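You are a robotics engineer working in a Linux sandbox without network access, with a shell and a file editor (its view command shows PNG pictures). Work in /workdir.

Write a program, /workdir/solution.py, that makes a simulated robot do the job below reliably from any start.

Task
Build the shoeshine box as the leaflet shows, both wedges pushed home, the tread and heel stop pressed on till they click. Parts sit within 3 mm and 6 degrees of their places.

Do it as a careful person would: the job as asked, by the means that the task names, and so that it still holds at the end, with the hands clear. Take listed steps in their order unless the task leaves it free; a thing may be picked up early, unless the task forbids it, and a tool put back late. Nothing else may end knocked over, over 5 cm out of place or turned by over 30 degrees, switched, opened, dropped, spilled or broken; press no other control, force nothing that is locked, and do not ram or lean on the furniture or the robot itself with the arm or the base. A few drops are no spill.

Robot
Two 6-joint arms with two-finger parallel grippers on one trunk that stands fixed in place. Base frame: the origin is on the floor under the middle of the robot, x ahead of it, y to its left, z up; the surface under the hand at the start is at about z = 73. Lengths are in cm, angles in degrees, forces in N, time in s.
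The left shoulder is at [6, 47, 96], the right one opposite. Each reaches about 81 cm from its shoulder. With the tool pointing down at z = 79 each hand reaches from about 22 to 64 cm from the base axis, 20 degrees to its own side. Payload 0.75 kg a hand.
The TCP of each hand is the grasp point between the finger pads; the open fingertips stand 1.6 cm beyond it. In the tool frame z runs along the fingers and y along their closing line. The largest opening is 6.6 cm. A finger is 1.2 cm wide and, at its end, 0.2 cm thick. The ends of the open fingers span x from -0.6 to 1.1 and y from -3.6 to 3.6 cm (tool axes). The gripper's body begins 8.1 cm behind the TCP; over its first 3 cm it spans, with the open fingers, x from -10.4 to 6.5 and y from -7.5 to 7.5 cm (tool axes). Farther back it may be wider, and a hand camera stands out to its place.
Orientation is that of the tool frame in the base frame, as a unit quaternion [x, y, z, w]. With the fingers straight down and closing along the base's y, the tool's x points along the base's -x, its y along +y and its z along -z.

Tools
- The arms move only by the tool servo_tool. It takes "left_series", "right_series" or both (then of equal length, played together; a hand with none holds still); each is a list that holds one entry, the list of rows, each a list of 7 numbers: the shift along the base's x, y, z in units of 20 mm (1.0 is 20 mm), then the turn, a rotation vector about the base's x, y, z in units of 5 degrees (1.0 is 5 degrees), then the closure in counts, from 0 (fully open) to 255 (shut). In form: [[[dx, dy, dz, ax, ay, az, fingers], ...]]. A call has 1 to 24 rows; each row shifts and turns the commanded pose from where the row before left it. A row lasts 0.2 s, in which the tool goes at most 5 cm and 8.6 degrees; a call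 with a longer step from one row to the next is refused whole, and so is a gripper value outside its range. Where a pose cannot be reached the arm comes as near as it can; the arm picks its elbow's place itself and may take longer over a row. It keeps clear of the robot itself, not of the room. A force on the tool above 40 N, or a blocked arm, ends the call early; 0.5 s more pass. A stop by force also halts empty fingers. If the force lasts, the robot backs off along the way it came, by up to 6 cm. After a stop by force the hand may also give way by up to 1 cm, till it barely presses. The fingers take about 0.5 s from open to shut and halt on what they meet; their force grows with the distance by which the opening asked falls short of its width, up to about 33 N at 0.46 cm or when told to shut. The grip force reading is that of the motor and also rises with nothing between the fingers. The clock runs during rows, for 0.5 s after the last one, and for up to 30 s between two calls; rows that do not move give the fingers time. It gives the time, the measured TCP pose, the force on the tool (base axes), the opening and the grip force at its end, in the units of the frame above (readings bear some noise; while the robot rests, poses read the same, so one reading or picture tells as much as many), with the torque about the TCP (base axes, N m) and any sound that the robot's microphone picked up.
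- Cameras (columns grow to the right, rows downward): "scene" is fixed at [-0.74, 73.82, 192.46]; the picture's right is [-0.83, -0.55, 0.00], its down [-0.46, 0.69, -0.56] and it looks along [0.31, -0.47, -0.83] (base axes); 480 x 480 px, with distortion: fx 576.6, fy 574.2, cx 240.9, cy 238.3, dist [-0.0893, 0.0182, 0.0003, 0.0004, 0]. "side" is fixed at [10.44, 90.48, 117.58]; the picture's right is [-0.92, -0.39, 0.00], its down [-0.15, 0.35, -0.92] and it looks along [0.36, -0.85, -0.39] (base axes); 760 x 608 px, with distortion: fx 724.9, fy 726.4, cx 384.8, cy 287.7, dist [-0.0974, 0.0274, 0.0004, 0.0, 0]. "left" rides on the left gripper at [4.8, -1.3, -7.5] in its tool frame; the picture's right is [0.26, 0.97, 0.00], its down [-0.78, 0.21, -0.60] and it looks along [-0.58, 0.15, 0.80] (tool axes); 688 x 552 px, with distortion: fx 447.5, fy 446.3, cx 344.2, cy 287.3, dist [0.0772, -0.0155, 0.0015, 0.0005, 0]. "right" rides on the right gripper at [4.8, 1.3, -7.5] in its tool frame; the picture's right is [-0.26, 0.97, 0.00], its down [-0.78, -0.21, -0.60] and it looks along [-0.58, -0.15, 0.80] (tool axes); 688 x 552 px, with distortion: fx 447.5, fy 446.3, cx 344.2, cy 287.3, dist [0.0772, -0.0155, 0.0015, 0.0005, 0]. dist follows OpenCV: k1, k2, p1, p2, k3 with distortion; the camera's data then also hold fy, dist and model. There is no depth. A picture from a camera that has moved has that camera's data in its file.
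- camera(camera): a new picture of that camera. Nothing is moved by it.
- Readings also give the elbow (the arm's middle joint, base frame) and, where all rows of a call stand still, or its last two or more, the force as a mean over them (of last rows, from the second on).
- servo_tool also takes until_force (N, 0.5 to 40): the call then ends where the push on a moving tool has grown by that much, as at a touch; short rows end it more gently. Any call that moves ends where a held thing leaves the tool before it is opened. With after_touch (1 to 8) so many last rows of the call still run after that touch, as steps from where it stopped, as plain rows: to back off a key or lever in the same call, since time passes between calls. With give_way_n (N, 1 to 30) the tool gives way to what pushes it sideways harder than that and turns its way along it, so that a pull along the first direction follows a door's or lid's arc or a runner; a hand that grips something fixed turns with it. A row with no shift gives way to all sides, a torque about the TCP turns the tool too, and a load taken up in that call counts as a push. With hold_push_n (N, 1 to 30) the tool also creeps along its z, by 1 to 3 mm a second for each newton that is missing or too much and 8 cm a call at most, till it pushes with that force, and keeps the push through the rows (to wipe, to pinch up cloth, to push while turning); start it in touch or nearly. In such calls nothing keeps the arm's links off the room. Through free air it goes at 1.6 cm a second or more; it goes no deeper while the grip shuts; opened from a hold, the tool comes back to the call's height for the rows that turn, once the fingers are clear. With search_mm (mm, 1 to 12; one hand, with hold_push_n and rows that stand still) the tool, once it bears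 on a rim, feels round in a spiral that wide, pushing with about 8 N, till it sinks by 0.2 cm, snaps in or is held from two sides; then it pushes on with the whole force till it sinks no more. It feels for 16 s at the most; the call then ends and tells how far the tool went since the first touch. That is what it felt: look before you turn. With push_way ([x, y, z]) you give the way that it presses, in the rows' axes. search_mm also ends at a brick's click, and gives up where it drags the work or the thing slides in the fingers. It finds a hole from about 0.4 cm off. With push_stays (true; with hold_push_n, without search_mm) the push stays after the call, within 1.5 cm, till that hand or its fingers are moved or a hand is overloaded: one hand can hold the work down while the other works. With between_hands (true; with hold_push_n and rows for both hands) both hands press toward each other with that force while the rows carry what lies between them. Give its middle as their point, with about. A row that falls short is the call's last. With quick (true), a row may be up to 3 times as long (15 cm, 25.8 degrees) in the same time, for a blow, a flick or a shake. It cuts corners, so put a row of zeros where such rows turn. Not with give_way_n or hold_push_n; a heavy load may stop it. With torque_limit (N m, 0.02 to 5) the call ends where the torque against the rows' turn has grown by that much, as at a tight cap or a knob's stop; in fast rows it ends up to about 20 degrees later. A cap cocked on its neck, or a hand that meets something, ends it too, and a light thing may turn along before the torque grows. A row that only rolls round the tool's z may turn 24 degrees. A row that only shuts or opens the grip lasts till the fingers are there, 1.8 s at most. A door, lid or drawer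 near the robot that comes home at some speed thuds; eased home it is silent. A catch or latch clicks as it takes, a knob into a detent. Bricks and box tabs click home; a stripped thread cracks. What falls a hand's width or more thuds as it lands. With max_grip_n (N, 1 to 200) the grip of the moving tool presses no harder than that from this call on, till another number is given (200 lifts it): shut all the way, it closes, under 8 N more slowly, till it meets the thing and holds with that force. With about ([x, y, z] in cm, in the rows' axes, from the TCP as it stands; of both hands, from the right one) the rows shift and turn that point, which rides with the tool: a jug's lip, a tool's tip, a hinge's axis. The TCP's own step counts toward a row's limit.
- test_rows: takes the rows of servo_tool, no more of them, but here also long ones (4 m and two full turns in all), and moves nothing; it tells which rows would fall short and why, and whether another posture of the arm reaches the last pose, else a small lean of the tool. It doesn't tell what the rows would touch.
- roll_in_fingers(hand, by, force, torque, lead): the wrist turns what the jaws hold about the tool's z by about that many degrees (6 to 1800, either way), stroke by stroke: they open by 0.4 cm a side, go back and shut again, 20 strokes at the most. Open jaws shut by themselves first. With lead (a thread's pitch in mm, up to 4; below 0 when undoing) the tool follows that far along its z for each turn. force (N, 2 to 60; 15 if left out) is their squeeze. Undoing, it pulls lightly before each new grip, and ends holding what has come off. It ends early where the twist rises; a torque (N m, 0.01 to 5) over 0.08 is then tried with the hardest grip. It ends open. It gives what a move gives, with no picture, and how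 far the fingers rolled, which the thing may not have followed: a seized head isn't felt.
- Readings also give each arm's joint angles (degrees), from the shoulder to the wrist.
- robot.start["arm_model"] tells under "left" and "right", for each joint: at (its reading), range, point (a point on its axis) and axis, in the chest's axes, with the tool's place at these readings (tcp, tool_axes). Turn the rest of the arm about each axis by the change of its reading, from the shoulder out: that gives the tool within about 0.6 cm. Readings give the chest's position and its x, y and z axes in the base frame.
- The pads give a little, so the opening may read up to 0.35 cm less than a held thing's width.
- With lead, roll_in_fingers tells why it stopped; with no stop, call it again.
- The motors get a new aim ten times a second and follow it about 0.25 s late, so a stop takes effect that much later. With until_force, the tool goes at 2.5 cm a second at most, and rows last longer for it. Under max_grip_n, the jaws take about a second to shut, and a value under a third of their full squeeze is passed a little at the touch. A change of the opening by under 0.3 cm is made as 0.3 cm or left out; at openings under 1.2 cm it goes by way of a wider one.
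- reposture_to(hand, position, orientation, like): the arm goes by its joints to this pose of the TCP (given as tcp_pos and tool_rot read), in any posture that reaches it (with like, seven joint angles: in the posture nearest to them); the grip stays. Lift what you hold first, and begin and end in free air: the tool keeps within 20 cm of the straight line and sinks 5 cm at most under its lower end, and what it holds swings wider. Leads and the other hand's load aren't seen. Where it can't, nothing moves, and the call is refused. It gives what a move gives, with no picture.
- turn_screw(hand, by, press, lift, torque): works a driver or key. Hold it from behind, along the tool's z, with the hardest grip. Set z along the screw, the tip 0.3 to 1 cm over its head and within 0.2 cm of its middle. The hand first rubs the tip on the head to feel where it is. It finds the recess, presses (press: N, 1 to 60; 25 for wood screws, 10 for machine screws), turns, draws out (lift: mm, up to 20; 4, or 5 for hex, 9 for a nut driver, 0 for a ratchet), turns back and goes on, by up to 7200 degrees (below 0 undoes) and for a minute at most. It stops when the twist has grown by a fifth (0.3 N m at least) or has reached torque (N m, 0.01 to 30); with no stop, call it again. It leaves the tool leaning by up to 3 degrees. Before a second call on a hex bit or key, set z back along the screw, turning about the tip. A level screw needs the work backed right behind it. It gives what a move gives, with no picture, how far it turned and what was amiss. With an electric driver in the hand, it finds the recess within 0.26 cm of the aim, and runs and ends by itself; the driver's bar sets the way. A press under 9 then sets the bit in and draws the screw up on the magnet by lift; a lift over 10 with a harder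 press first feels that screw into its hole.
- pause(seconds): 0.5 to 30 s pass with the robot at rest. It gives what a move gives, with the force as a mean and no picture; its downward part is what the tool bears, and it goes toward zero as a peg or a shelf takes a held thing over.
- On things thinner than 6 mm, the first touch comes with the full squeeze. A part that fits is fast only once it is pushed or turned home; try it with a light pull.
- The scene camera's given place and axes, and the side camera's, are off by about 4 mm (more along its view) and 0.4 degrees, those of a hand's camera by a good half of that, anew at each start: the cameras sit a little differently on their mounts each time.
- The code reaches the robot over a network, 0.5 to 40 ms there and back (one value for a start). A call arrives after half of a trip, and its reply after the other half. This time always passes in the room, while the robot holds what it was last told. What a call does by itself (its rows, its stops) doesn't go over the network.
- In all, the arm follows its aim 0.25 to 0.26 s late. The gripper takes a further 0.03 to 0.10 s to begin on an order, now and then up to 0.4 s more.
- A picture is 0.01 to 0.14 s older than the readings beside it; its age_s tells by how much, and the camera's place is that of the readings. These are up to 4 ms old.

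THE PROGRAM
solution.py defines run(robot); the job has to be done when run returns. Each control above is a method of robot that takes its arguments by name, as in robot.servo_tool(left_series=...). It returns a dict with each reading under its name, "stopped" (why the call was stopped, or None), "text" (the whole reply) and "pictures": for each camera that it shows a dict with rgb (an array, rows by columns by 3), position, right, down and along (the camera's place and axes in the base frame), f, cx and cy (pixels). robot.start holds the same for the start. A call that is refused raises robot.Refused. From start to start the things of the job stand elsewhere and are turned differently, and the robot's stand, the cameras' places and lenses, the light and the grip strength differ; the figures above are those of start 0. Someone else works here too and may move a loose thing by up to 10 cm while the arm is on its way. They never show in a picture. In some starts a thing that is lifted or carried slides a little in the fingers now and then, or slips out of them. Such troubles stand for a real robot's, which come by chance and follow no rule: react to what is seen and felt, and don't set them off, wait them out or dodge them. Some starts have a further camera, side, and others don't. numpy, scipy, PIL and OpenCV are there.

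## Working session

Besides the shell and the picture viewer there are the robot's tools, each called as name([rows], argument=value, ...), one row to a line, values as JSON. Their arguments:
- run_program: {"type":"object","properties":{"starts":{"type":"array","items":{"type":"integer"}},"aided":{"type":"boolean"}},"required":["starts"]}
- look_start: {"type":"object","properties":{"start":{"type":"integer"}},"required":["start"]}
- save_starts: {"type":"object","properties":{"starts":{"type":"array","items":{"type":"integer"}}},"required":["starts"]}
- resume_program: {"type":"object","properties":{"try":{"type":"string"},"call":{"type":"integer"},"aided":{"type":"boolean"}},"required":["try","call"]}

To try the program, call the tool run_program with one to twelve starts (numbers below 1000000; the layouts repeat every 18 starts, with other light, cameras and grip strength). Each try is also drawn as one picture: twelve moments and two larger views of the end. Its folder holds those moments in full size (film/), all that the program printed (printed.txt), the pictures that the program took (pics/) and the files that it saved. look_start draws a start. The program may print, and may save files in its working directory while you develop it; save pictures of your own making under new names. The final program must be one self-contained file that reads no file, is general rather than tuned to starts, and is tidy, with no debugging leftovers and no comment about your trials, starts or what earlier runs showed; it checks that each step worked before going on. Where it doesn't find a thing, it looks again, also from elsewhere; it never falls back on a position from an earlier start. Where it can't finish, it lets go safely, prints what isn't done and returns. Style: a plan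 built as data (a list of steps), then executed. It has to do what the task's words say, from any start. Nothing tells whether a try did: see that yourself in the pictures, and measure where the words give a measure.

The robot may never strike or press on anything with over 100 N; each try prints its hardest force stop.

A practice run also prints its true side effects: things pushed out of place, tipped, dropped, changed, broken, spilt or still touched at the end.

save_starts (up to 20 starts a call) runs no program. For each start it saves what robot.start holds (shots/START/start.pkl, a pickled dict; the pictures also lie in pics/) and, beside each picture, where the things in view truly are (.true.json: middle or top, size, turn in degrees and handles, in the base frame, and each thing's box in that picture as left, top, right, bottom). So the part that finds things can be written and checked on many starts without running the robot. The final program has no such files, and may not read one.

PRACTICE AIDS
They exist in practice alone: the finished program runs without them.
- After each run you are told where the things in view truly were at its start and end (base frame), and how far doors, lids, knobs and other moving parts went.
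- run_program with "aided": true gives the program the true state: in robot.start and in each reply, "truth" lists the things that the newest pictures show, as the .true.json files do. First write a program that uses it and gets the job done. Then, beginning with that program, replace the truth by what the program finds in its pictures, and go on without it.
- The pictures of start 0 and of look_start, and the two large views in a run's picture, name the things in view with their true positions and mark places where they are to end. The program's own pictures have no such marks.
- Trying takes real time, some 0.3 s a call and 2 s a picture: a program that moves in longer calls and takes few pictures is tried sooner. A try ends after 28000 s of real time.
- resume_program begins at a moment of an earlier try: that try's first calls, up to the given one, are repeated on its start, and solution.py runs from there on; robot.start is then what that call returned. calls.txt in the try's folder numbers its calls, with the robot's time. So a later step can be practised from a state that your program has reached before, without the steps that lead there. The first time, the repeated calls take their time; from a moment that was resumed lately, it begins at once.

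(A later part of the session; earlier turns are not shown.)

```bash
cd /workdir && cat > /tmp/e.py <<'E'
exec(open('/tmp/ed.py').read())
sub('30','''        for attempt in range(tries):
            self.slide(arm, goal, step)
            if attempt and apart(arm.tool, goal)[0] > 0.85:
''','''        misses = [0]
        for _ in range(tries):
            self.slide(arm, goal, step)
            misses.append(apart(arm.tool, goal)[0])
            if min(misses[-2:]) > 0.85:
''')
sub('30','self.closure, self.trim, self.adrift = 0, np.zeros(6), True','self.closure, self.trim, self.adrift, self.tries = 0, np.zeros(6), True, 0')
sub('50','arm.held, arm.grasp = thing, squared @ inverse(grasp.pose)','arm.held, arm.grasp, arm.tries = thing, squared @ inverse(grasp.pose), 0')
block('60','''    def run(self):
        self.shop.travel''','''        self.rig.slide(self.arm, self.arm.tool)
        self.part.seat''','''    def run(self):
        """Puts the part in and lets it go. A hold that fails twice is not used again."""
        self.arm.tries += 1
        with self.shop.shunning(self.tool_at(self.joint.rest)) if self.arm.tries > 1 else nullcontext():
            self.shop.travel(self.arm, self.hover(self.joint.clear))
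            try:
                self.enter()
            except Trouble:
                self.draw_back(self.joint.clear)
                raise
''')
sub('00','from contextlib import contextmanager, suppress','from contextlib import contextmanager, nullcontext, suppress')
sub('60','''        return costs.max()

    def slanted''','''        return min(costs.max(), 2 * SHUNNED + strain(self.arm.solve(poses @ inverse(self.arm.grasp))).max())

    def slanted''')
sub('40','''    END: grasps(X, 3.0, [(0, 0, 15.6, 0)]) + grasps''','''    END: grasps(X, 3.0, [(0, 0, 15.6, 0)], leans=LEANS[1:-1]) + grasps(X, 3.0, [(0, 0, 15.6, 3)], leans=(-60, 60))
    + grasps''')
sub('70','PATIENCE = 4','PATIENCE = 5')
sub('/workdir/dev/hooks.py',"shop.scene.__dict__.setdefault('shunned',[]);","[a.__dict__.setdefault('tries',0) for a in shop.arms];")
E
python /tmp/e.py; grep -h "grasp .* end board" runs/02[145]_*/out.txt | awk '{print $3,$6,$7}' | sort | uniq -c | sort -k4 | awk '{printf "%s %s %s; ",$2,$3,$4}'; echo; grep -h "grasp .* end board" runs/02[45]_*/out.txt | cut -c1-150 | awk 'NR%2==1'
```

```text
left 0.02 1.2; left 0.29 1.2; left 0.35 1.2; left 0.01 1.2; left 0.0 1.2; left 0.01 3.0; left 0.24 3.0; left 0.25 3.0; left 0.28 3.0; left 0.29 3.0; left 0.3 3.0; left 0.41 3.0; left 0.5 3.0; left 1.13 3.0; left 1.96 3.0; left 10.85 3.0; left 2.32 3.0; left 2.36 3.0; left 3.34 3.0; left 3.59 3.0; left 3.66 3.0; left 3.82 3.0; left 3.85 3.0; left 4.14 3.0; left 4.39 3.0; left 4.4 3.0; left 5.06 3.0; left 5.09 3.0; left 5.11 3.0; left 5.25 3.0; left 5.6 3.0; left 5.65 3.0; left 5.74 3.0; left 6.1 3.0; left 6.17 3.0; left 6.4 3.0; left 6.47 3.0; left 6.61 3.0; left 6.82 3.0; left 6.92 3.0; left 0.07 3.0; left 0.08 3.0; left 0.0 3.0; 
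 282  grasp left end board 4.4 3.0 [ 0.61 -0.01 -0.79] [ 0.04 -0.61 -0.79] [ 49.56  49.84  48.45  28.19  52.98 132.2 ]
 179  grasp left end board 3.59 3.0 [ 0.6   0.08 -0.79] [ 0.04 -0.61 -0.79] [ 50.75  49.9   47.9   26.12  51.8  137.65]
 137  grasp left end board 5.25 3.0 [ 0.79  0.01 -0.61] [ 0.02 -0.79 -0.61] [ 46.12  52.2   51.15  47.88  44.85 109.29]
 222  grasp left end board 5.06 3.0 [ 0.61  0.04 -0.79] [ 0.05 -0.61 -0.79] [ 50.63  47.45  52.53  25.74  49.24 133.4 ]
 438  grasp left end board 6.61 3.0 [ 0.68 -0.21 -0.71] [ 0.01 -0.71 -0.71] [ 52.64  51.95  46.89  33.33  46.33 -56.7 ]
  99  grasp left end board 5.65 3.0 [ 0.6  -0.07 -0.79] [ 0.1  -0.6  -0.79] [ 49.02  53.23  41.59  23.72  53.52 139.44]
 171  grasp left end board 5.74 3.0 [ 0.59 -0.17 -0.79] [-0.03 -0.61 -0.79] [ 50.22  50.46  45.74  33.34  56.07 -53.08]
 224  grasp left end board 5.11 3.0 [ 0.79 -0.   -0.61] [ 0.01 -0.79 -0.61] [ 50.02  51.09  53.24  51.51  40.39 116.23]
 160  grasp left end board 3.66 3.0 [ 0.61  0.04 -0.79] [ 0.05 -0.61 -0.79] [ 49.56  45.77  55.32  28.28  49.78 -50.21]
  95  grasp left end board 6.4 3.0 [ 0.68 -0.18 -0.71] [ 0.06 -0.7  -0.71] [ 45.81  50.26  50.06  40.86  47.41 -55.74]
 180  grasp left end board 3.82 3.0 [ 0.69  0.16 -0.71] [-0.04 -0.71 -0.71] [ 49.55  50.71  49.84  42.25  49.36 122.71]
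 128  grasp left end board 6.82 3.0 [ 0.87 -0.04 -0.5 ] [-0.04 -0.86 -0.5 ] [51.73 54.83 50.84 56.67 42.89 98.79]
 235  grasp left end board 4.39 3.0 [ 0.11 -0.79 -0.61] [-0.   -0.79 -0.61] [ 42.77  52.56  50.3   52.31  48.26 105.47]
 212  grasp left end board 2.36 3.0 [-0.5   0.05 -0.87] [ 0.   -0.5  -0.87] [ 50.5   46.85  50.37  25.6   61.61 133.95]
 130  grasp left end board 6.47 3.0 [ 0.7  -0.13 -0.71] [-0.   -0.71 -0.71] [ 51.42  50.74  50.52  35.52  46.94 123.61]
 194  grasp left end board 10.85 3.0 [ 0.78 -0.14 -0.61] [-0.   -0.79 -0.61] [ 45.85  58.75  38.25  46.63  50.3  118.71]
 298  grasp left end board 5.09 3.0 [ 0.61  0.03 -0.79] [ 0.05 -0.61 -0.79] [ 50.21  47.09  53.25  26.11  49.1  133.02]
```

```bash
cd /workdir && cat > dev/drop.py <<'E'
_START=int(os.getcwd().split('start')[-1]); _R=np.random.default_rng(_START)
_DROPS=[globals()[k] for k in DROPS.get(_START,'').split()]
_follow=Rig.follow
def _dropping(self,arm,path,dwell=0):
    if arm.held and arm.held.seat is None and arm.held.kind in _DROPS and dwell==1 and len(path)>10:
        _DROPS.remove(arm.held.kind); k=int(len(path)*_R.uniform(0.1,0.85))+1
        _follow(self,arm,path[:k]); note('DROP',arm.held.kind.name,k,len(path),arm.held.middle)
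        self.grip(arm,min(arm.opening+2.5,6.6)); self.play({arm:[arm.aim]*4}); self.grip(arm,0); self.play({arm:[arm.aim]*2})
        arm.aim,arm.adrift=arm.nominal.forward(arm.q),True
        raise Trouble('test drop')
    return _follow(self,arm,path,dwell)
Rig.follow=_dropping
E
bash dev/b.sh "PATIENCE=3\nDROPS={63:'END',64:'SIDE',65:'DIVIDER',66:'BRIDGE',67:'WEDGE TREAD',69:'PILLAR HEEL',71:'FOOTREST WEDGE',72:'DIVIDER PILLAR',73:'END HEEL'}" && cat dev/drop.py >> solution.py && python -c "compile(open('solution.py').read(),'s','exec')"
```

```text
(no output)
```

run_program(starts=[63,64,65,66,67,69,71,72,73], aided=true)

```text
start 63: the program ran to its end; ended at 2887 s after 1302 calls; force stops 0; side effects: none; picture: runs/026_start63/film.png
truly, at the start (base frame, cm): box floor middle [48.0, 9.0, 73.8], turned -103.0 degrees; red side board middle [30.5, 39.6, 77.3], turned -86.0 degrees; red side board middle [35.9, 40.0, 77.3], turned -86.0 degrees; divider middle [41.3, 40.3, 77.3], turned -86.0 degrees; divider middle [46.7, 40.7, 77.3], turned -86.0 degrees; end board middle [52.1, 41.0, 83.2], turned -86.0 degrees; end board middle [57.4, 41.4, 83.2], turned -86.0 degrees; bridge board middle [25.3, 6.0, 73.7], turned -88.0 degrees; red wedge middle [34.6, -26.1, 73.8], turned -106.0 degrees; pillar middle [35.4, -13.4, 75.8], turned 41.0 degrees; red wedge middle [34.8, -35.0, 73.8], turned 60.0 degrees; pillar middle [57.4, -10.0, 75.8], turned 42.0 degrees; footrest middle [27.5, -29.0, 73.6], turned -90.0 degrees; brass heel stop middle [54.7, -23.3, 75.1], turned 149.0 degrees; rubber tread middle [34.4, -5.1, 73.8], turned -1.0 degrees; board stand middle [44.0, 40.5, 74.6], turned -86.0 degrees
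truly, at the end (base frame, cm): box floor middle [42.7, 3.9, 73.8], turned -86.0 degrees; red side board middle [36.6, 3.5, 78.2], turned 94.0 degrees; red side board middle [48.9, 4.3, 78.2], turned 94.0 degrees; divider middle [43.0, 0.0, 78.2], turned -176.0 degrees; divider middle [42.5, 7.6, 78.2], turned 4.0 degrees; end board middle [43.5, -7.6, 82.9], turned -176.0 degrees; end board middle [42.0, 15.3, 82.9], turned -176.0 degrees; bridge board middle [42.8, 3.9, 88.9], turned 94.0 degrees; red wedge middle [42.0, 15.7, 90.4], turned 93.0 degrees; pillar middle [42.5, 8.9, 91.3], turned 103.0 degrees; red wedge middle [43.6, -7.9, 90.4], turned -86.0 degrees; pillar middle [43.1, -1.1, 91.3], turned 79.0 degrees; footrest middle [42.8, 4.0, 93.6], turned 94.0 degrees; brass heel stop middle [43.3, -3.6, 94.5], turned -86.0 degrees; rubber tread middle [42.5, 9.0, 94.2], turned -86.0 degrees; timer knob middle [29.5, 63.0, 73.9], turned -40.0 degrees

start 64: the program ran to its end; ended at 1568 s after 620 calls; force stops 0; side effects: none; picture: runs/026_start64/film.png
truly, at the start (base frame, cm): box floor middle [49.5, 2.0, 73.8], turned -90.0 degrees; red side board middle [36.1, 33.0, 77.3], turned -105.0 degrees; red side board middle [41.3, 31.6, 77.3], turned -105.0 degrees; divider middle [46.5, 30.2, 77.3], turned -105.0 degrees; divider middle [51.7, 28.8, 77.3], turned -105.0 degrees; end board middle [56.9, 27.5, 83.2], turned -105.0 degrees; end board middle [62.2, 26.1, 83.2], turned -105.0 degrees; bridge board middle [30.5, -2.2, 73.7], turned -85.0 degrees; red wedge middle [39.2, -18.7, 73.8], turned 96.0 degrees; pillar middle [61.8, -11.6, 75.8], turned 95.0 degrees; red wedge middle [54.7, -17.4, 73.8], turned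 165.0 degrees; pillar middle [58.1, -32.6, 76.1], turned -85.0 degrees; footrest middle [29.8, -30.5, 73.6], turned -95.0 degrees; brass heel stop middle [40.2, -23.0, 74.1], turned -72.0 degrees; rubber tread middle [30.6, -18.7, 74.8], turned 136.0 degrees; board stand middle [49.1, 29.5, 74.6], turned -105.0 degrees
truly, at the end (base frame, cm): box floor middle [45.5, -14.4, 75.7], turned -27.0 degrees; red side board middle [59.0, -7.8, 74.7], turned 133.0 degrees; red side board middle [65.4, 4.2, 73.4], turned -74.0 degrees; divider middle [46.5, 30.3, 77.3], turned -105.0 degrees; divider middle [51.7, 28.9, 77.3], turned -105.0 degrees; end board middle [54.2, 1.2, 79.4], turned -174.0 degrees; end board middle [69.2, -13.2, 79.8], turned 48.0 degrees; bridge board middle [26.1, -1.1, 73.7], turned -94.0 degrees; red wedge middle [37.0, -20.5, 73.8], turned 143.0 degrees; pillar middle [61.2, -20.9, 74.5], turned -149.0 degrees; red wedge middle [54.7, -17.4, 73.8], turned 165.0 degrees; pillar middle [57.8, -32.8, 76.1], turned -84.0 degrees; footrest middle [29.8, -30.5, 73.6], turned -95.0 degrees; brass heel stop middle [40.2, -23.0, 74.1], turned -72.0 degrees; rubber tread middle [25.8, -18.0, 74.5], turned 164.0 degrees; timer knob middle [34.5, 58.0, 73.9], turned -40.0 degrees

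start 65: the program ran to its end; ended at 3541 s after 1397 calls; force stops 0; side effects: none; picture: runs/026_start65/film.png
truly, at the start (base frame, cm): box floor middle [54.5, 4.1, 73.8], turned 7.0 degrees; red side board middle [34.6, 28.8, 77.3], turned -77.0 degrees; red side board middle [39.8, 30.0, 77.3], turned -77.0 degrees; divider middle [45.1, 31.2, 77.3], turned -77.0 degrees; divider middle [50.4, 32.4, 77.3], turned -77.0 degrees; end board middle [55.6, 33.6, 83.2], turned -77.0 degrees; end board middle [60.9, 34.8, 83.2], turned -77.0 degrees; bridge board middle [25.9, -3.6, 73.7], turned -84.0 degrees; red wedge middle [58.9, -15.1, 73.8], turned 50.0 degrees; pillar middle [41.2, -15.5, 75.8], turned -104.0 degrees; red wedge middle [35.2, -28.8, 73.8], turned -84.0 degrees; pillar middle [34.5, -9.3, 75.8], turned -83.0 degrees; footrest middle [26.1, -37.8, 73.6], turned -91.0 degrees; brass heel stop middle [24.3, -23.0, 73.7], turned 177.0 degrees; rubber tread middle [33.9, -18.7, 73.8], turned 15.0 degrees; fittings board middle [46.5, -36.0, 74.2], turned -90.0 degrees
truly, at the end (base frame, cm): box floor middle [42.1, -0.5, 73.8], turned 86.0 degrees; red side board middle [36.0, 0.0, 78.2], turned 86.0 degrees; red side board middle [48.3, -1.0, 78.2], turned -94.0 degrees; divider middle [37.9, 25.7, 76.4], turned -86.0 degrees; divider middle [41.9, -4.3, 78.2], turned 176.0 degrees; end board middle [41.3, -12.0, 82.9], turned 175.0 degrees; end board middle [43.0, 10.9, 82.9], turned 175.0 degrees; bridge board middle [25.9, -3.6, 73.7], turned -84.0 degrees; red wedge middle [58.9, -15.1, 73.8], turned 50.0 degrees; pillar middle [50.7, -20.5, 75.8], turned -2.0 degrees; red wedge middle [35.2, -28.8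, 73.8], turned -84.0 degrees; pillar middle [43.5, -20.7, 75.8], turned 58.0 degrees; footrest middle [26.1, -37.8, 73.6], turned -91.0 degrees; brass heel stop middle [24.3, -23.0, 73.7], turned 177.0 degrees; rubber tread middle [33.9, -18.7, 73.8], turned 15.0 degrees; timer knob middle [29.5, 53.0, 73.9], turned -40.0 degrees

start 66: the program ran to its end; ended at 669 s after 253 calls; force stops 0; side effects: none; picture: runs/026_start66/film.png
truly, at the start (base frame, cm): box floor middle [51.0, -3.9, 73.8], turned 85.0 degrees; red side board middle [33.1, 27.1, 77.3], turned -92.0 degrees; red side board middle [38.5, 26.9, 77.3], turned -92.0 degrees; divider middle [43.9, 26.7, 77.3], turned -92.0 degrees; divider middle [49.3, 26.5, 77.3], turned -92.0 degrees; end board middle [54.7, 26.3, 83.2], turned -92.0 degrees; end board middle [60.1, 26.0, 83.2], turned -92.0 degrees; bridge board middle [30.9, -5.8, 73.7], turned -82.0 degrees; red wedge middle [39.5, -23.8, 73.8], turned -113.0 degrees; pillar middle [48.0, -25.9, 75.8], turned 114.0 degrees; red wedge middle [50.8, -56.1, 73.8], turned 123.0 degrees; pillar middle [33.2, -26.7, 75.8], turned -10.0 degrees; footrest middle [28.8, -42.8, 73.6], turned 65.0 degrees; brass heel stop middle [42.5, -24.5, 73.7], turned -67.0 degrees; rubber tread middle [38.4, -37.3, 74.7], turned 103.0 degrees; board stand middle [46.6, 26.6, 74.6], turned -92.0 degrees
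truly, at the end (base frame, cm): box floor middle [51.0, -3.9, 73.8], turned 85.0 degrees; red side board middle [33.1, 27.1, 77.3], turned -92.0 degrees; red side board middle [38.5, 26.9, 77.3], turned -92.0 degrees; divider middle [43.9, 26.7, 77.3], turned -92.0 degrees; divider middle [49.3, 26.5, 77.3], turned -92.0 degrees; end board middle [54.7, 26.3, 83.2], turned -92.0 degrees; end board middle [60.1, 26.0, 83.2], turned -92.0 degrees; bridge board middle [30.9, -5.8, 73.7], turned -82.0 degrees; red wedge middle [39.5, -23.8, 73.8], turned -113.0 degrees; pillar middle [48.0, -25.9, 75.8], turned 114.0 degrees; red wedge middle [50.8, -56.1, 73.8], turned 123.0 degrees; pillar middle [33.2, -26.7, 75.8], turned -10.0 degrees; footrest middle [28.8, -42.8, 73.6], turned 65.0 degrees; brass heel stop middle [42.5, -24.5, 73.7], turned -67.0 degrees; rubber tread middle [38.4, -37.3, 74.7], turned 103.0 degrees; timer knob middle [29.5, 48.0, 73.9], turned -40.0 degrees

start 67: the program ran to its end; ended at 2302 s after 970 calls; force stops 0; side effects: shine bridge on the floor; picture: runs/026_start67/film.png
truly, at the start (base frame, cm): box floor middle [60.9, 12.7, 73.8], turned 87.0 degrees; red side board middle [35.9, 41.9, 77.3], turned -95.0 degrees; red side board middle [41.2, 41.4, 77.3], turned -95.0 degrees; divider middle [46.6, 40.9, 77.3], turned -95.0 degrees; divider middle [52.0, 40.4, 77.3], turned -95.0 degrees; end board middle [57.4, 39.9, 83.2], turned -95.0 degrees; end board middle [62.7, 39.4, 83.2], turned -95.0 degrees; bridge board middle [42.8, 4.9, 73.7], turned -82.0 degrees; red wedge middle [35.4, -15.1, 73.8], turned -172.0 degrees; pillar middle [55.7, -39.3, 75.8], turned 11.0 degrees; red wedge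 middle [49.4, -40.9, 73.8], turned 105.0 degrees; pillar middle [51.8, -6.9, 75.8], turned 115.0 degrees; footrest middle [39.8, -28.7, 73.6], turned 115.0 degrees; brass heel stop middle [41.3, -21.0, 74.1], turned 18.0 degrees; rubber tread middle [40.6, 6.3, 74.7], turned 136.0 degrees; board stand middle [49.3, 40.7, 74.6], turned -95.0 degrees
truly, at the end (base frame, cm): box floor middle [47.2, 3.2, 73.8], turned 95.0 degrees; red side board middle [40.9, 2.6, 78.2], turned 95.0 degrees; red side board middle [53.3, 3.7, 78.2], turned -85.0 degrees; divider middle [46.7, 6.9, 78.2], turned -175.0 degrees; divider middle [47.4, -0.6, 78.2], turned -175.0 degrees; end board middle [48.1, -8.3, 82.9], turned -175.0 degrees; end board middle [46.2, 14.7, 82.9], turned -175.0 degrees; bridge board middle [39.9, 14.6, 0.7], turned -37.0 degrees; red wedge middle [35.3, -15.1, 73.8], turned -172.0 degrees; pillar middle [55.7, -39.3, 75.8], turned 11.0 degrees; red wedge middle [49.4, -40.9, 73.8], turned 105.0 degrees; pillar middle [32.6, -35.1, 75.8], turned -19.0 degrees; footrest middle [39.8, -28.7, 73.6], turned 115.0 degrees; brass heel stop middle [41.3, -21.0, 74.1], turned 18.0 degrees; rubber tread middle [32.7, 22.9, 73.8], turned 180.0 degrees; timer knob middle [39.5, 63.0, 73.9], turned -40.0 degrees

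start 69: the program ran to its end; ended at 4357 s after 1963 calls; force stops 0; side effects: none; picture: runs/026_start69/film.png
truly, at the start (base frame, cm): box floor middle [49.5, 7.0, 73.8], turned -90.0 degrees; red side board middle [38.1, 37.1, 77.3], turned -82.0 degrees; red side board middle [43.4, 37.8, 77.3], turned -82.0 degrees; divider middle [48.8, 38.6, 77.3], turned -82.0 degrees; divider middle [54.1, 39.3, 77.3], turned -82.0 degrees; end board middle [59.5, 40.0, 83.2], turned -82.0 degrees; end board middle [64.8, 40.8, 83.2], turned -82.0 degrees; bridge board middle [24.7, -1.0, 73.7], turned -90.0 degrees; red wedge middle [36.1, -5.1, 73.8], turned -88.0 degrees; pillar middle [49.5, -11.8, 75.8], turned -154.0 degrees; red wedge middle [33.5, -38.1, 73.8], turned 26.0 degrees; pillar middle [58.4, -34.0, 75.8], turned 9.0 degrees; footrest middle [25.1, -28.8, 73.6], turned -95.0 degrees; brass heel stop middle [46.7, -31.7, 75.1], turned 8.0 degrees; rubber tread middle [43.9, 1.4, 75.5], turned 75.0 degrees; board stand middle [51.5, 38.9, 74.6], turned -82.0 degrees
truly, at the end (base frame, cm):

start 71: the program ran to its end; ended at 1937 s after 700 calls; force stops 0; side effects: none; picture: runs/026_start71/film.png
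truly, at the start (base frame, cm): box floor middle [45.2, 8.3, 73.8], turned 102.0 degrees; red side board middle [24.9, 36.9, 77.3], turned -94.0 degrees; red side board middle [30.3, 36.5, 77.3], turned -94.0 degrees; divider middle [35.7, 36.2, 77.3], turned -94.0 degrees; divider middle [41.1, 35.8, 77.3], turned -94.0 degrees; end board middle [46.5, 35.4, 83.2], turned -94.0 degrees; end board middle [51.8, 35.1, 83.2], turned -94.0 degrees; bridge board middle [26.1, -1.1, 73.7], turned -88.0 degrees; red wedge middle [44.5, -10.3, 73.8], turned -175.0 degrees; pillar middle [48.0, -15.3, 75.8], turned -39.0 degrees; red wedge middle [33.3, -12.0, 73.8], turned 76.0 degrees; pillar middle [53.9, -12.1, 75.8], turned -167.0 degrees; footrest middle [27.0, -31.5, 73.6], turned -90.0 degrees; brass heel stop middle [32.9, -17.8, 73.7], turned 74.0 degrees; rubber tread middle [25.9, -23.7, 74.6], turned 63.0 degrees; board stand middle [38.4, 36.0, 74.6], turned -94.0 degrees
truly, at the end (base frame, cm): box floor middle [45.2, 8.3, 73.8], turned 102.0 degrees; red side board middle [24.9, 36.9, 77.3], turned -94.0 degrees; red side board middle [30.3, 36.5, 77.3], turned -94.0 degrees; divider middle [35.7, 36.2, 77.3], turned -94.0 degrees; divider middle [41.1, 35.8, 77.3], turned -94.0 degrees; end board middle [46.5, 35.4, 83.2], turned -94.0 degrees; end board middle [51.8, 35.1, 83.2], turned -94.0 degrees; bridge board middle [27.6, -0.9, 73.7], turned -88.0 degrees; red wedge middle [48.5, -10.9, 73.5], turned -117.0 degrees; pillar middle [32.9, -22.0, 74.5], turned 33.0 degrees; red wedge middle [33.3, -12.0, 73.8], turned 76.0 degrees; pillar middle [54.2, -12.0, 75.8], turned -139.0 degrees; footrest middle [27.0, -31.5, 73.6], turned -90.0 degrees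; brass heel stop middle [38.6, -14.3, 73.7], turned 121.0 degrees; rubber tread middle [25.9, -23.7, 74.6], turned 63.0 degrees; timer knob middle [29.5, 58.0, 73.9], turned -40.0 degrees

start 72: the program ran to its end; ended at 2264 s after 942 calls; force stops 0; side effects: none; picture: runs/026_start72/film.png
truly, at the start (base frame, cm): box floor middle [47.6, 10.3, 73.8], turned -81.0 degrees; red side board middle [27.9, 36.3, 77.3], turned -90.0 degrees; red side board middle [33.3, 36.3, 77.3], turned -90.0 degrees; divider middle [38.7, 36.3, 77.3], turned -90.0 degrees; divider middle [44.1, 36.3, 77.3], turned -90.0 degrees; end board middle [49.5, 36.3, 83.2], turned -90.0 degrees; end board middle [54.9, 36.3, 83.2], turned -90.0 degrees; bridge board middle [25.3, 3.6, 73.7], turned -92.0 degrees; red wedge middle [32.8, -8.6, 73.8], turned -67.0 degrees; pillar middle [41.4, -9.1, 75.8], turned 8.0 degrees; red wedge middle [30.7, -36.2, 73.8], turned -79.0 degrees; pillar middle [52.0, -8.1, 75.8], turned 74.0 degrees; footrest middle [24.2, -24.6, 73.6], turned -88.0 degrees; brass heel stop middle [43.9, -15.4, 74.1], turned 90.0 degrees; rubber tread middle [27.9, 8.4, 74.5], turned 157.0 degrees; fittings board middle [44.0, -27.4, 74.2], turned -86.0 degrees
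truly, at the end (base frame, cm): box floor middle [41.8, 2.0, 73.8], turned -85.0 degrees; red side board middle [35.6, 1.5, 78.2], turned 95.0 degrees; red side board middle [48.0, 2.4, 78.2], turned 95.0 degrees; divider middle [31.5, 37.1, 76.6], turned -89.0 degrees; divider middle [42.2, -1.9, 78.2], turned 4.0 degrees; end board middle [40.9, 13.5, 82.9], turned -176.0 degrees; end board middle [42.7, -9.5, 82.9], turned -176.0 degrees; bridge board middle [27.3, 3.3, 73.7], turned -91.0 degrees; red wedge middle [57.3, 17.4, 73.8], turned -77.0 degrees; pillar middle [31.2, -19.6, 74.5], turned 46.0 degrees; red wedge middle [30.7, -36.2, 73.8], turned -79.0 degrees; pillar middle [55.7, -12.8, 75.8], turned 64.0 degrees; footrest middle [24.2, -24.6, 73.6], turned -88.0 degrees; brass heel stop middle [31.5, -28.0, 73.7], turned -7.0 degrees; rubber tread middle [39.7, -23.2, 75.4], turned -16.0 degrees; timer knob middle [29.5, 63.0, 73.9], turned -40.0 degrees

start 73: the program ran to its end; ended at 3025 s after 1357 calls; force stops 0; side effects: none; picture: runs/026_start73/film.png
truly, at the start (base frame, cm): box floor middle [51.1, 4.5, 73.8], turned -100.0 degrees; red side board middle [31.0, 32.7, 77.3], turned -82.0 degrees; red side board middle [36.4, 33.4, 77.3], turned -82.0 degrees; divider middle [41.7, 34.2, 77.3], turned -82.0 degrees; divider middle [47.1, 34.9, 77.3], turned -82.0 degrees; end board middle [52.4, 35.7, 83.2], turned -82.0 degrees; end board middle [57.8, 36.4, 83.2], turned -82.0 degrees; bridge board middle [35.2, 0.0, 73.7], turned -92.0 degrees; red wedge middle [28.0, -8.3, 73.8], turned 57.0 degrees; pillar middle [66.3, -24.8, 75.8], turned -70.0 degrees; red wedge middle [41.6, -16.5, 73.8],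 turned -74.0 degrees; pillar middle [57.7, -15.9, 75.8], turned 142.0 degrees; footrest middle [30.2, -35.6, 73.6], turned 78.0 degrees; brass heel stop middle [58.6, -29.4, 75.1], turned -109.0 degrees; rubber tread middle [40.3, -27.5, 74.0], turned 42.0 degrees; board stand middle [44.4, 34.6, 74.6], turned -82.0 degrees
truly, at the end (base frame, cm): box floor middle [42.1, 2.2, 73.8], turned -86.0 degrees; red side board middle [36.0, 1.8, 78.2], turned 94.0 degrees; red side board middle [48.3, 2.7, 78.2], turned 94.0 degrees; divider middle [42.5, -1.6, 78.2], turned 4.0 degrees; divider middle [41.9, 6.1, 78.2], turned -176.0 degrees; end board middle [43.0, -9.2, 82.9], turned -176.0 degrees; end board middle [41.2, 13.7, 82.9], turned -176.0 degrees; bridge board middle [42.1, 2.2, 88.9], turned 94.0 degrees; red wedge middle [41.2, 14.1, 90.4], turned 95.0 degrees; pillar middle [42.4, -2.8, 91.3], turned -68.0 degrees; red wedge middle [43.0, -9.5, 90.4], turned -85.0 degrees; pillar middle [41.7, 7.2, 91.3], turned -175.0 degrees; footrest middle [42.0, 2.2, 93.6], turned 94.0 degrees; brass heel stop middle [42.6, -5.4, 94.5], turned -86.0 degrees; rubber tread middle [41.6, 7.2, 94.2], turned -86.0 degrees; timer knob middle [34.5, 58.0, 73.9], turned -40.0 degrees
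```

```bash
cd /workdir; bash dev/sum.sh 026 | cut -c1-220 | head -150
```

```text
## 026_start63
178: put in the end board no. 1: test drop
625: put in the bridge: the left arm stopped: stopped in row 5 (left hand): the held thing left the tool; the commanded pose is now the measured one
1298 ==== checkpoint end clock 2872.4 cpu 503
rss 520 NOT DONE []
## 026_start64
235: put in the side board no. 1: test drop
435: put in the side board no. 2: no hand gets at the side board
496: put in the side board no. 2: no hand gets at the side board
557: put in the side board no. 2: no hand gets at the side board
618: put in the side board no. 2: no hand gets at the side board
 618 ==== checkpoint end clock 1531.1 cpu 1813
rss 486 NOT DONE ['put in the side board no. 2', 'put in the divider no. 1', 'put in the divider no. 2', 'put 
## 026_start65
566: put in the side board no. 2: the side board does not go in
667: put in the divider no. 1: test drop
905: put in the divider no. 2: no grasp takes the divider where it has to go
1065: put in the divider no. 2: no grasp takes the divider where it has to go
1230: put in the divider no. 2: no grasp takes the divider where it has to go
1395: put in the divider no. 2: no grasp takes the divider where it has to go
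1395 ==== checkpoint end clock 3532.0 cpu 717
rss 538 NOT DONE ['put in the divider no. 2', 'put in the bridge', 'put in the wedge no. 1', 'put in the wedge
## 026_start66
75: put in the end board no. 1: no hand gets at the end board
135: put in the end board no. 1: no hand gets at the end board
194: put in the end board no. 1: no hand gets at the end board
252: put in the end board no. 1: no hand gets at the end board
 252 ==== checkpoint end clock 662.8 cpu 260
rss 358 NOT DONE ['put in the end board no. 1', 'put in the end board no. 2', 'put in the side board no. 1', '
## 026_start67
88: lay the floor ready: test drop
745: put in the bridge: the right arm stopped: stopped in row 6 (right hand): the held thing left the tool; the commanded pose is now the measured one
821: put in the bridge: the bridge is not where it was
894: put in the bridge: the bridge is not where it was
968: put in the bridge: the bridge is not where it was
 968 ==== checkpoint end clock 2283.1 cpu 421
rss 507 NOT DONE ['put in the bridge', 'put in the wedge no. 1', 'put in the wedge no. 2', 'push the wedges ho
## 026_start69
150: lay the floor ready: test drop
1266: put in the heel stop: test drop
1501: put in the heel stop: no grasp takes the heel stop where it has to go
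1729: put in the heel stop: no grasp takes the heel stop where it has to go
1962: put in the heel stop: no grasp takes the heel stop where it has to go
1962 ==== checkpoint end clock 4345.7 cpu 633
rss 521 NOT DONE ['put in the heel stop', 'press on the tread and the heel stop']
## 026_start71
144: lay the floor ready: test drop
323: lay the floor ready: no grasp takes the wedge where it has to go
516: lay the floor ready: no grasp takes the wedge where it has to go
699: lay the floor ready: no grasp takes the wedge where it has to go
 699 ==== checkpoint end clock 1931.8 cpu 589
rss 349 NOT DONE ['lay the floor ready', 'put in the end board no. 1', 'put in the end board no. 2', 'put in t
## 026_start72
108: lay the floor ready: test drop
641: put in the divider no. 1: test drop
761: put in the divider no. 2: no hand gets at the divider
823: put in the divider no. 2: no hand gets at the divider
881: put in the divider no. 2: no hand gets at the divider
941: put in the divider no. 2: no hand gets at the divider
 941 ==== checkpoint end clock 2256.7 cpu 622
rss 557 NOT DONE ['put in the divider no. 2', 'put in the bridge', 'put in the wedge no. 1', 'put in the wedge
## 026_start73
193: put in the end board no. 1: test drop
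659: put in the bridge: the left arm stopped: stopped in row 6 (left hand): the held thing left the tool; the commanded pose is now the measured one
1195: put in the heel stop: test drop
1353 ==== checkpoint end clock 3010.5 cpu 388
rss 568 NOT DONE []
```

```bash
cd /workdir; wc src/*; cat dev/drop.py; cat dev/sum.sh; cat dev/cut.sh; cat dev/hooks.py
```

```text
   173    919   6976 src/00_geometry.py
   192   1354  10431 src/10_parts.py
    69    491   3599 src/15_body.py
   378   2465  20164 src/20_vision.py
   372   2604  20792 src/25_finding.py
   167    829   7435 src/30_motion.py
   309   2176  16372 src/40_planning.py
   312   1712  15696 src/50_workshop.py
   271   1832  14460 src/55_making_room.py
   454   2684  22445 src/60_assembly.py
    97    532   4606 src/65_pressing.py
    78    245   2445 src/70_plan.py
  2872  17843 145421 total
_START=int(os.getcwd().split('start')[-1]); _R=np.random.default_rng(_START)
_DROPS=[globals()[k] for k in DROPS.get(_START,'').split()]
_follow=Rig.follow
def _dropping(self,arm,path,dwell=0):
    if arm.held and arm.held.seat is None and arm.held.kind in _DROPS and dwell==1 and len(path)>10:
        _DROPS.remove(arm.held.kind); k=int(len(path)*_R.uniform(0.1,0.85))+1
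        _follow(self,arm,path[:k]); note('DROP',arm.held.kind.name,k,len(path),arm.held.middle)
        self.grip(arm,min(arm.opening+2.5,6.6)); self.play({arm:[arm.aim]*4}); self.grip(arm,0); self.play({arm:[arm.aim]*2})
        arm.aim,arm.adrift=arm.nominal.forward(arm.q),True
        raise Trouble('test drop')
    return _follow(self,arm,path,dwell)
Rig.follow=_dropping
# usage: sum.sh RUNPREFIX : troubles of each start
for d in /workdir/runs/$1*; do echo "## $(basename $d)"; awk '/^ *[0-9]+ /{n=$1} /^(put|lay|find|push|press).*: /{print n": "$0} /Error|NOT DONE/{print substr($0,1,110)} /checkpoint end/{print}' $d/out.txt | cut -c1-210; done
# usage: cut.sh RUN from to [grep -v pattern] [width]
sed 's/np.float64//g; s/array//g; s/  */ /g; s/\[ /[/g' /workdir/runs/$1/out.txt | awk -v a=$2 -v b=$3 '/^ ?[0-9]+ /{n=$1} n>=a && n<=b' | grep -v "File\|\^\^\|~~\|Traceback\|^ [a-z]\|^<run\|^\$${4:+\\|$4}" | cut -c1-${5:-170}
import types, io, os, traceback
NAMES={'box floor':FLOOR,'red side board':SIDE,'divider':DIVIDER,'end board':END,'bridge board':BRIDGE,'red wedge':WEDGE,'pillar':PILLAR,'footrest':FOOTREST,'brass heel stop':HEEL,'rubber tread':TREAD,'board stand':RACK,'fittings board':TRAY}
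def true_things(truth):
    out=[]
    for t in truth:
        k=NAMES.get(t['name'])
        if k is None: continue
        R=turn(Z,t['yaw']+180*(k is WEDGE))@(turn(Z,90)@turn(X,t['tilt']) if k is HEEL else np.eye(3)); p=np.array(t['centre'])-R@k.middle
        if k in(RACK,TRAY): p=np.r_[t['centre'][:2],73]
        out.append(Thing(k,frame(R,p))); out[-1].truth=t
    return out
KINDS={k.name:k for k in list(globals().values()) if isinstance(k,Kind)}
CLASSES={k:v for k,v in list(globals().items()) if isinstance(v,type) and v.__module__==__name__}
SEATID={id(q):'S%d%s'%(i,k.name) for k,qs in SEATS.items() for i,q in enumerate(qs)}
class P(pickle.Pickler):
    def persistent_id(s,o):
        if isinstance(o,Kind): return 'K'+o.name
        if isinstance(o,Log): return 'R'
        if isinstance(o,np.ndarray) and id(o) in SEATID: return SEATID[id(o)]
        if isinstance(o,type) and CLASSES.get(o.__name__) is o: return 'C'+o.__name__
    def reducer_override(s,o):
        if CLASSES.get(type(o).__name__) is type(o) and not isinstance(o,(Kind,Log)): return (object.__new__,(type(o),),{k:(v if k!='rgb' else np.zeros(v.shape[:2]+(0,),np.uint8)) for k,v in o.__dict__.items() if k not in('reply','open_pixels')})
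        return NotImplemented
class U(pickle.Unpickler):
    def persistent_load(s,i): return SEATS[KINDS[i[2:]]][int(i[1])] if i[0]=='S' else KINDS[i[1:]] if i[0]=='K' else CLASSES[i[1:]] if i[0]=='C' else s.robot
LOG=[None]
def note(*w):
    r=LOG[0]; print('%4d'%(r.n if r else 0),*[round(float(a),2) if isinstance(a,(float,np.floating)) else a for a in w])
def checkpoint(shop,label):
    n=LOG[0].n; note('==== checkpoint',label,'clock',shop.rig.reply['clock'],'cpu %.0f'%time.process_time())
    with open(f'ck{n}.pkl','wb') as f: P(f).dump((shop,label))
def restore(path,robot=None):
    u=U(open(path,'rb')); u.robot=robot; shop,label=u.load(); [a.__dict__.setdefault('tries',0) for a in shop.arms]; return shop,label
def begin(robot,resume=None):
    sys.stdout=open('out.txt','w',buffering=1); LOG[0]=r=Log(robot)
    if not resume: return Workshop(r),None
    run,n=resume; shop,label=restore(f'/workdir/runs/{run}/ck{n}.pkl',r); r.n=n; shop.rig.call('pause',seconds=0.5)
    return shop,label
```

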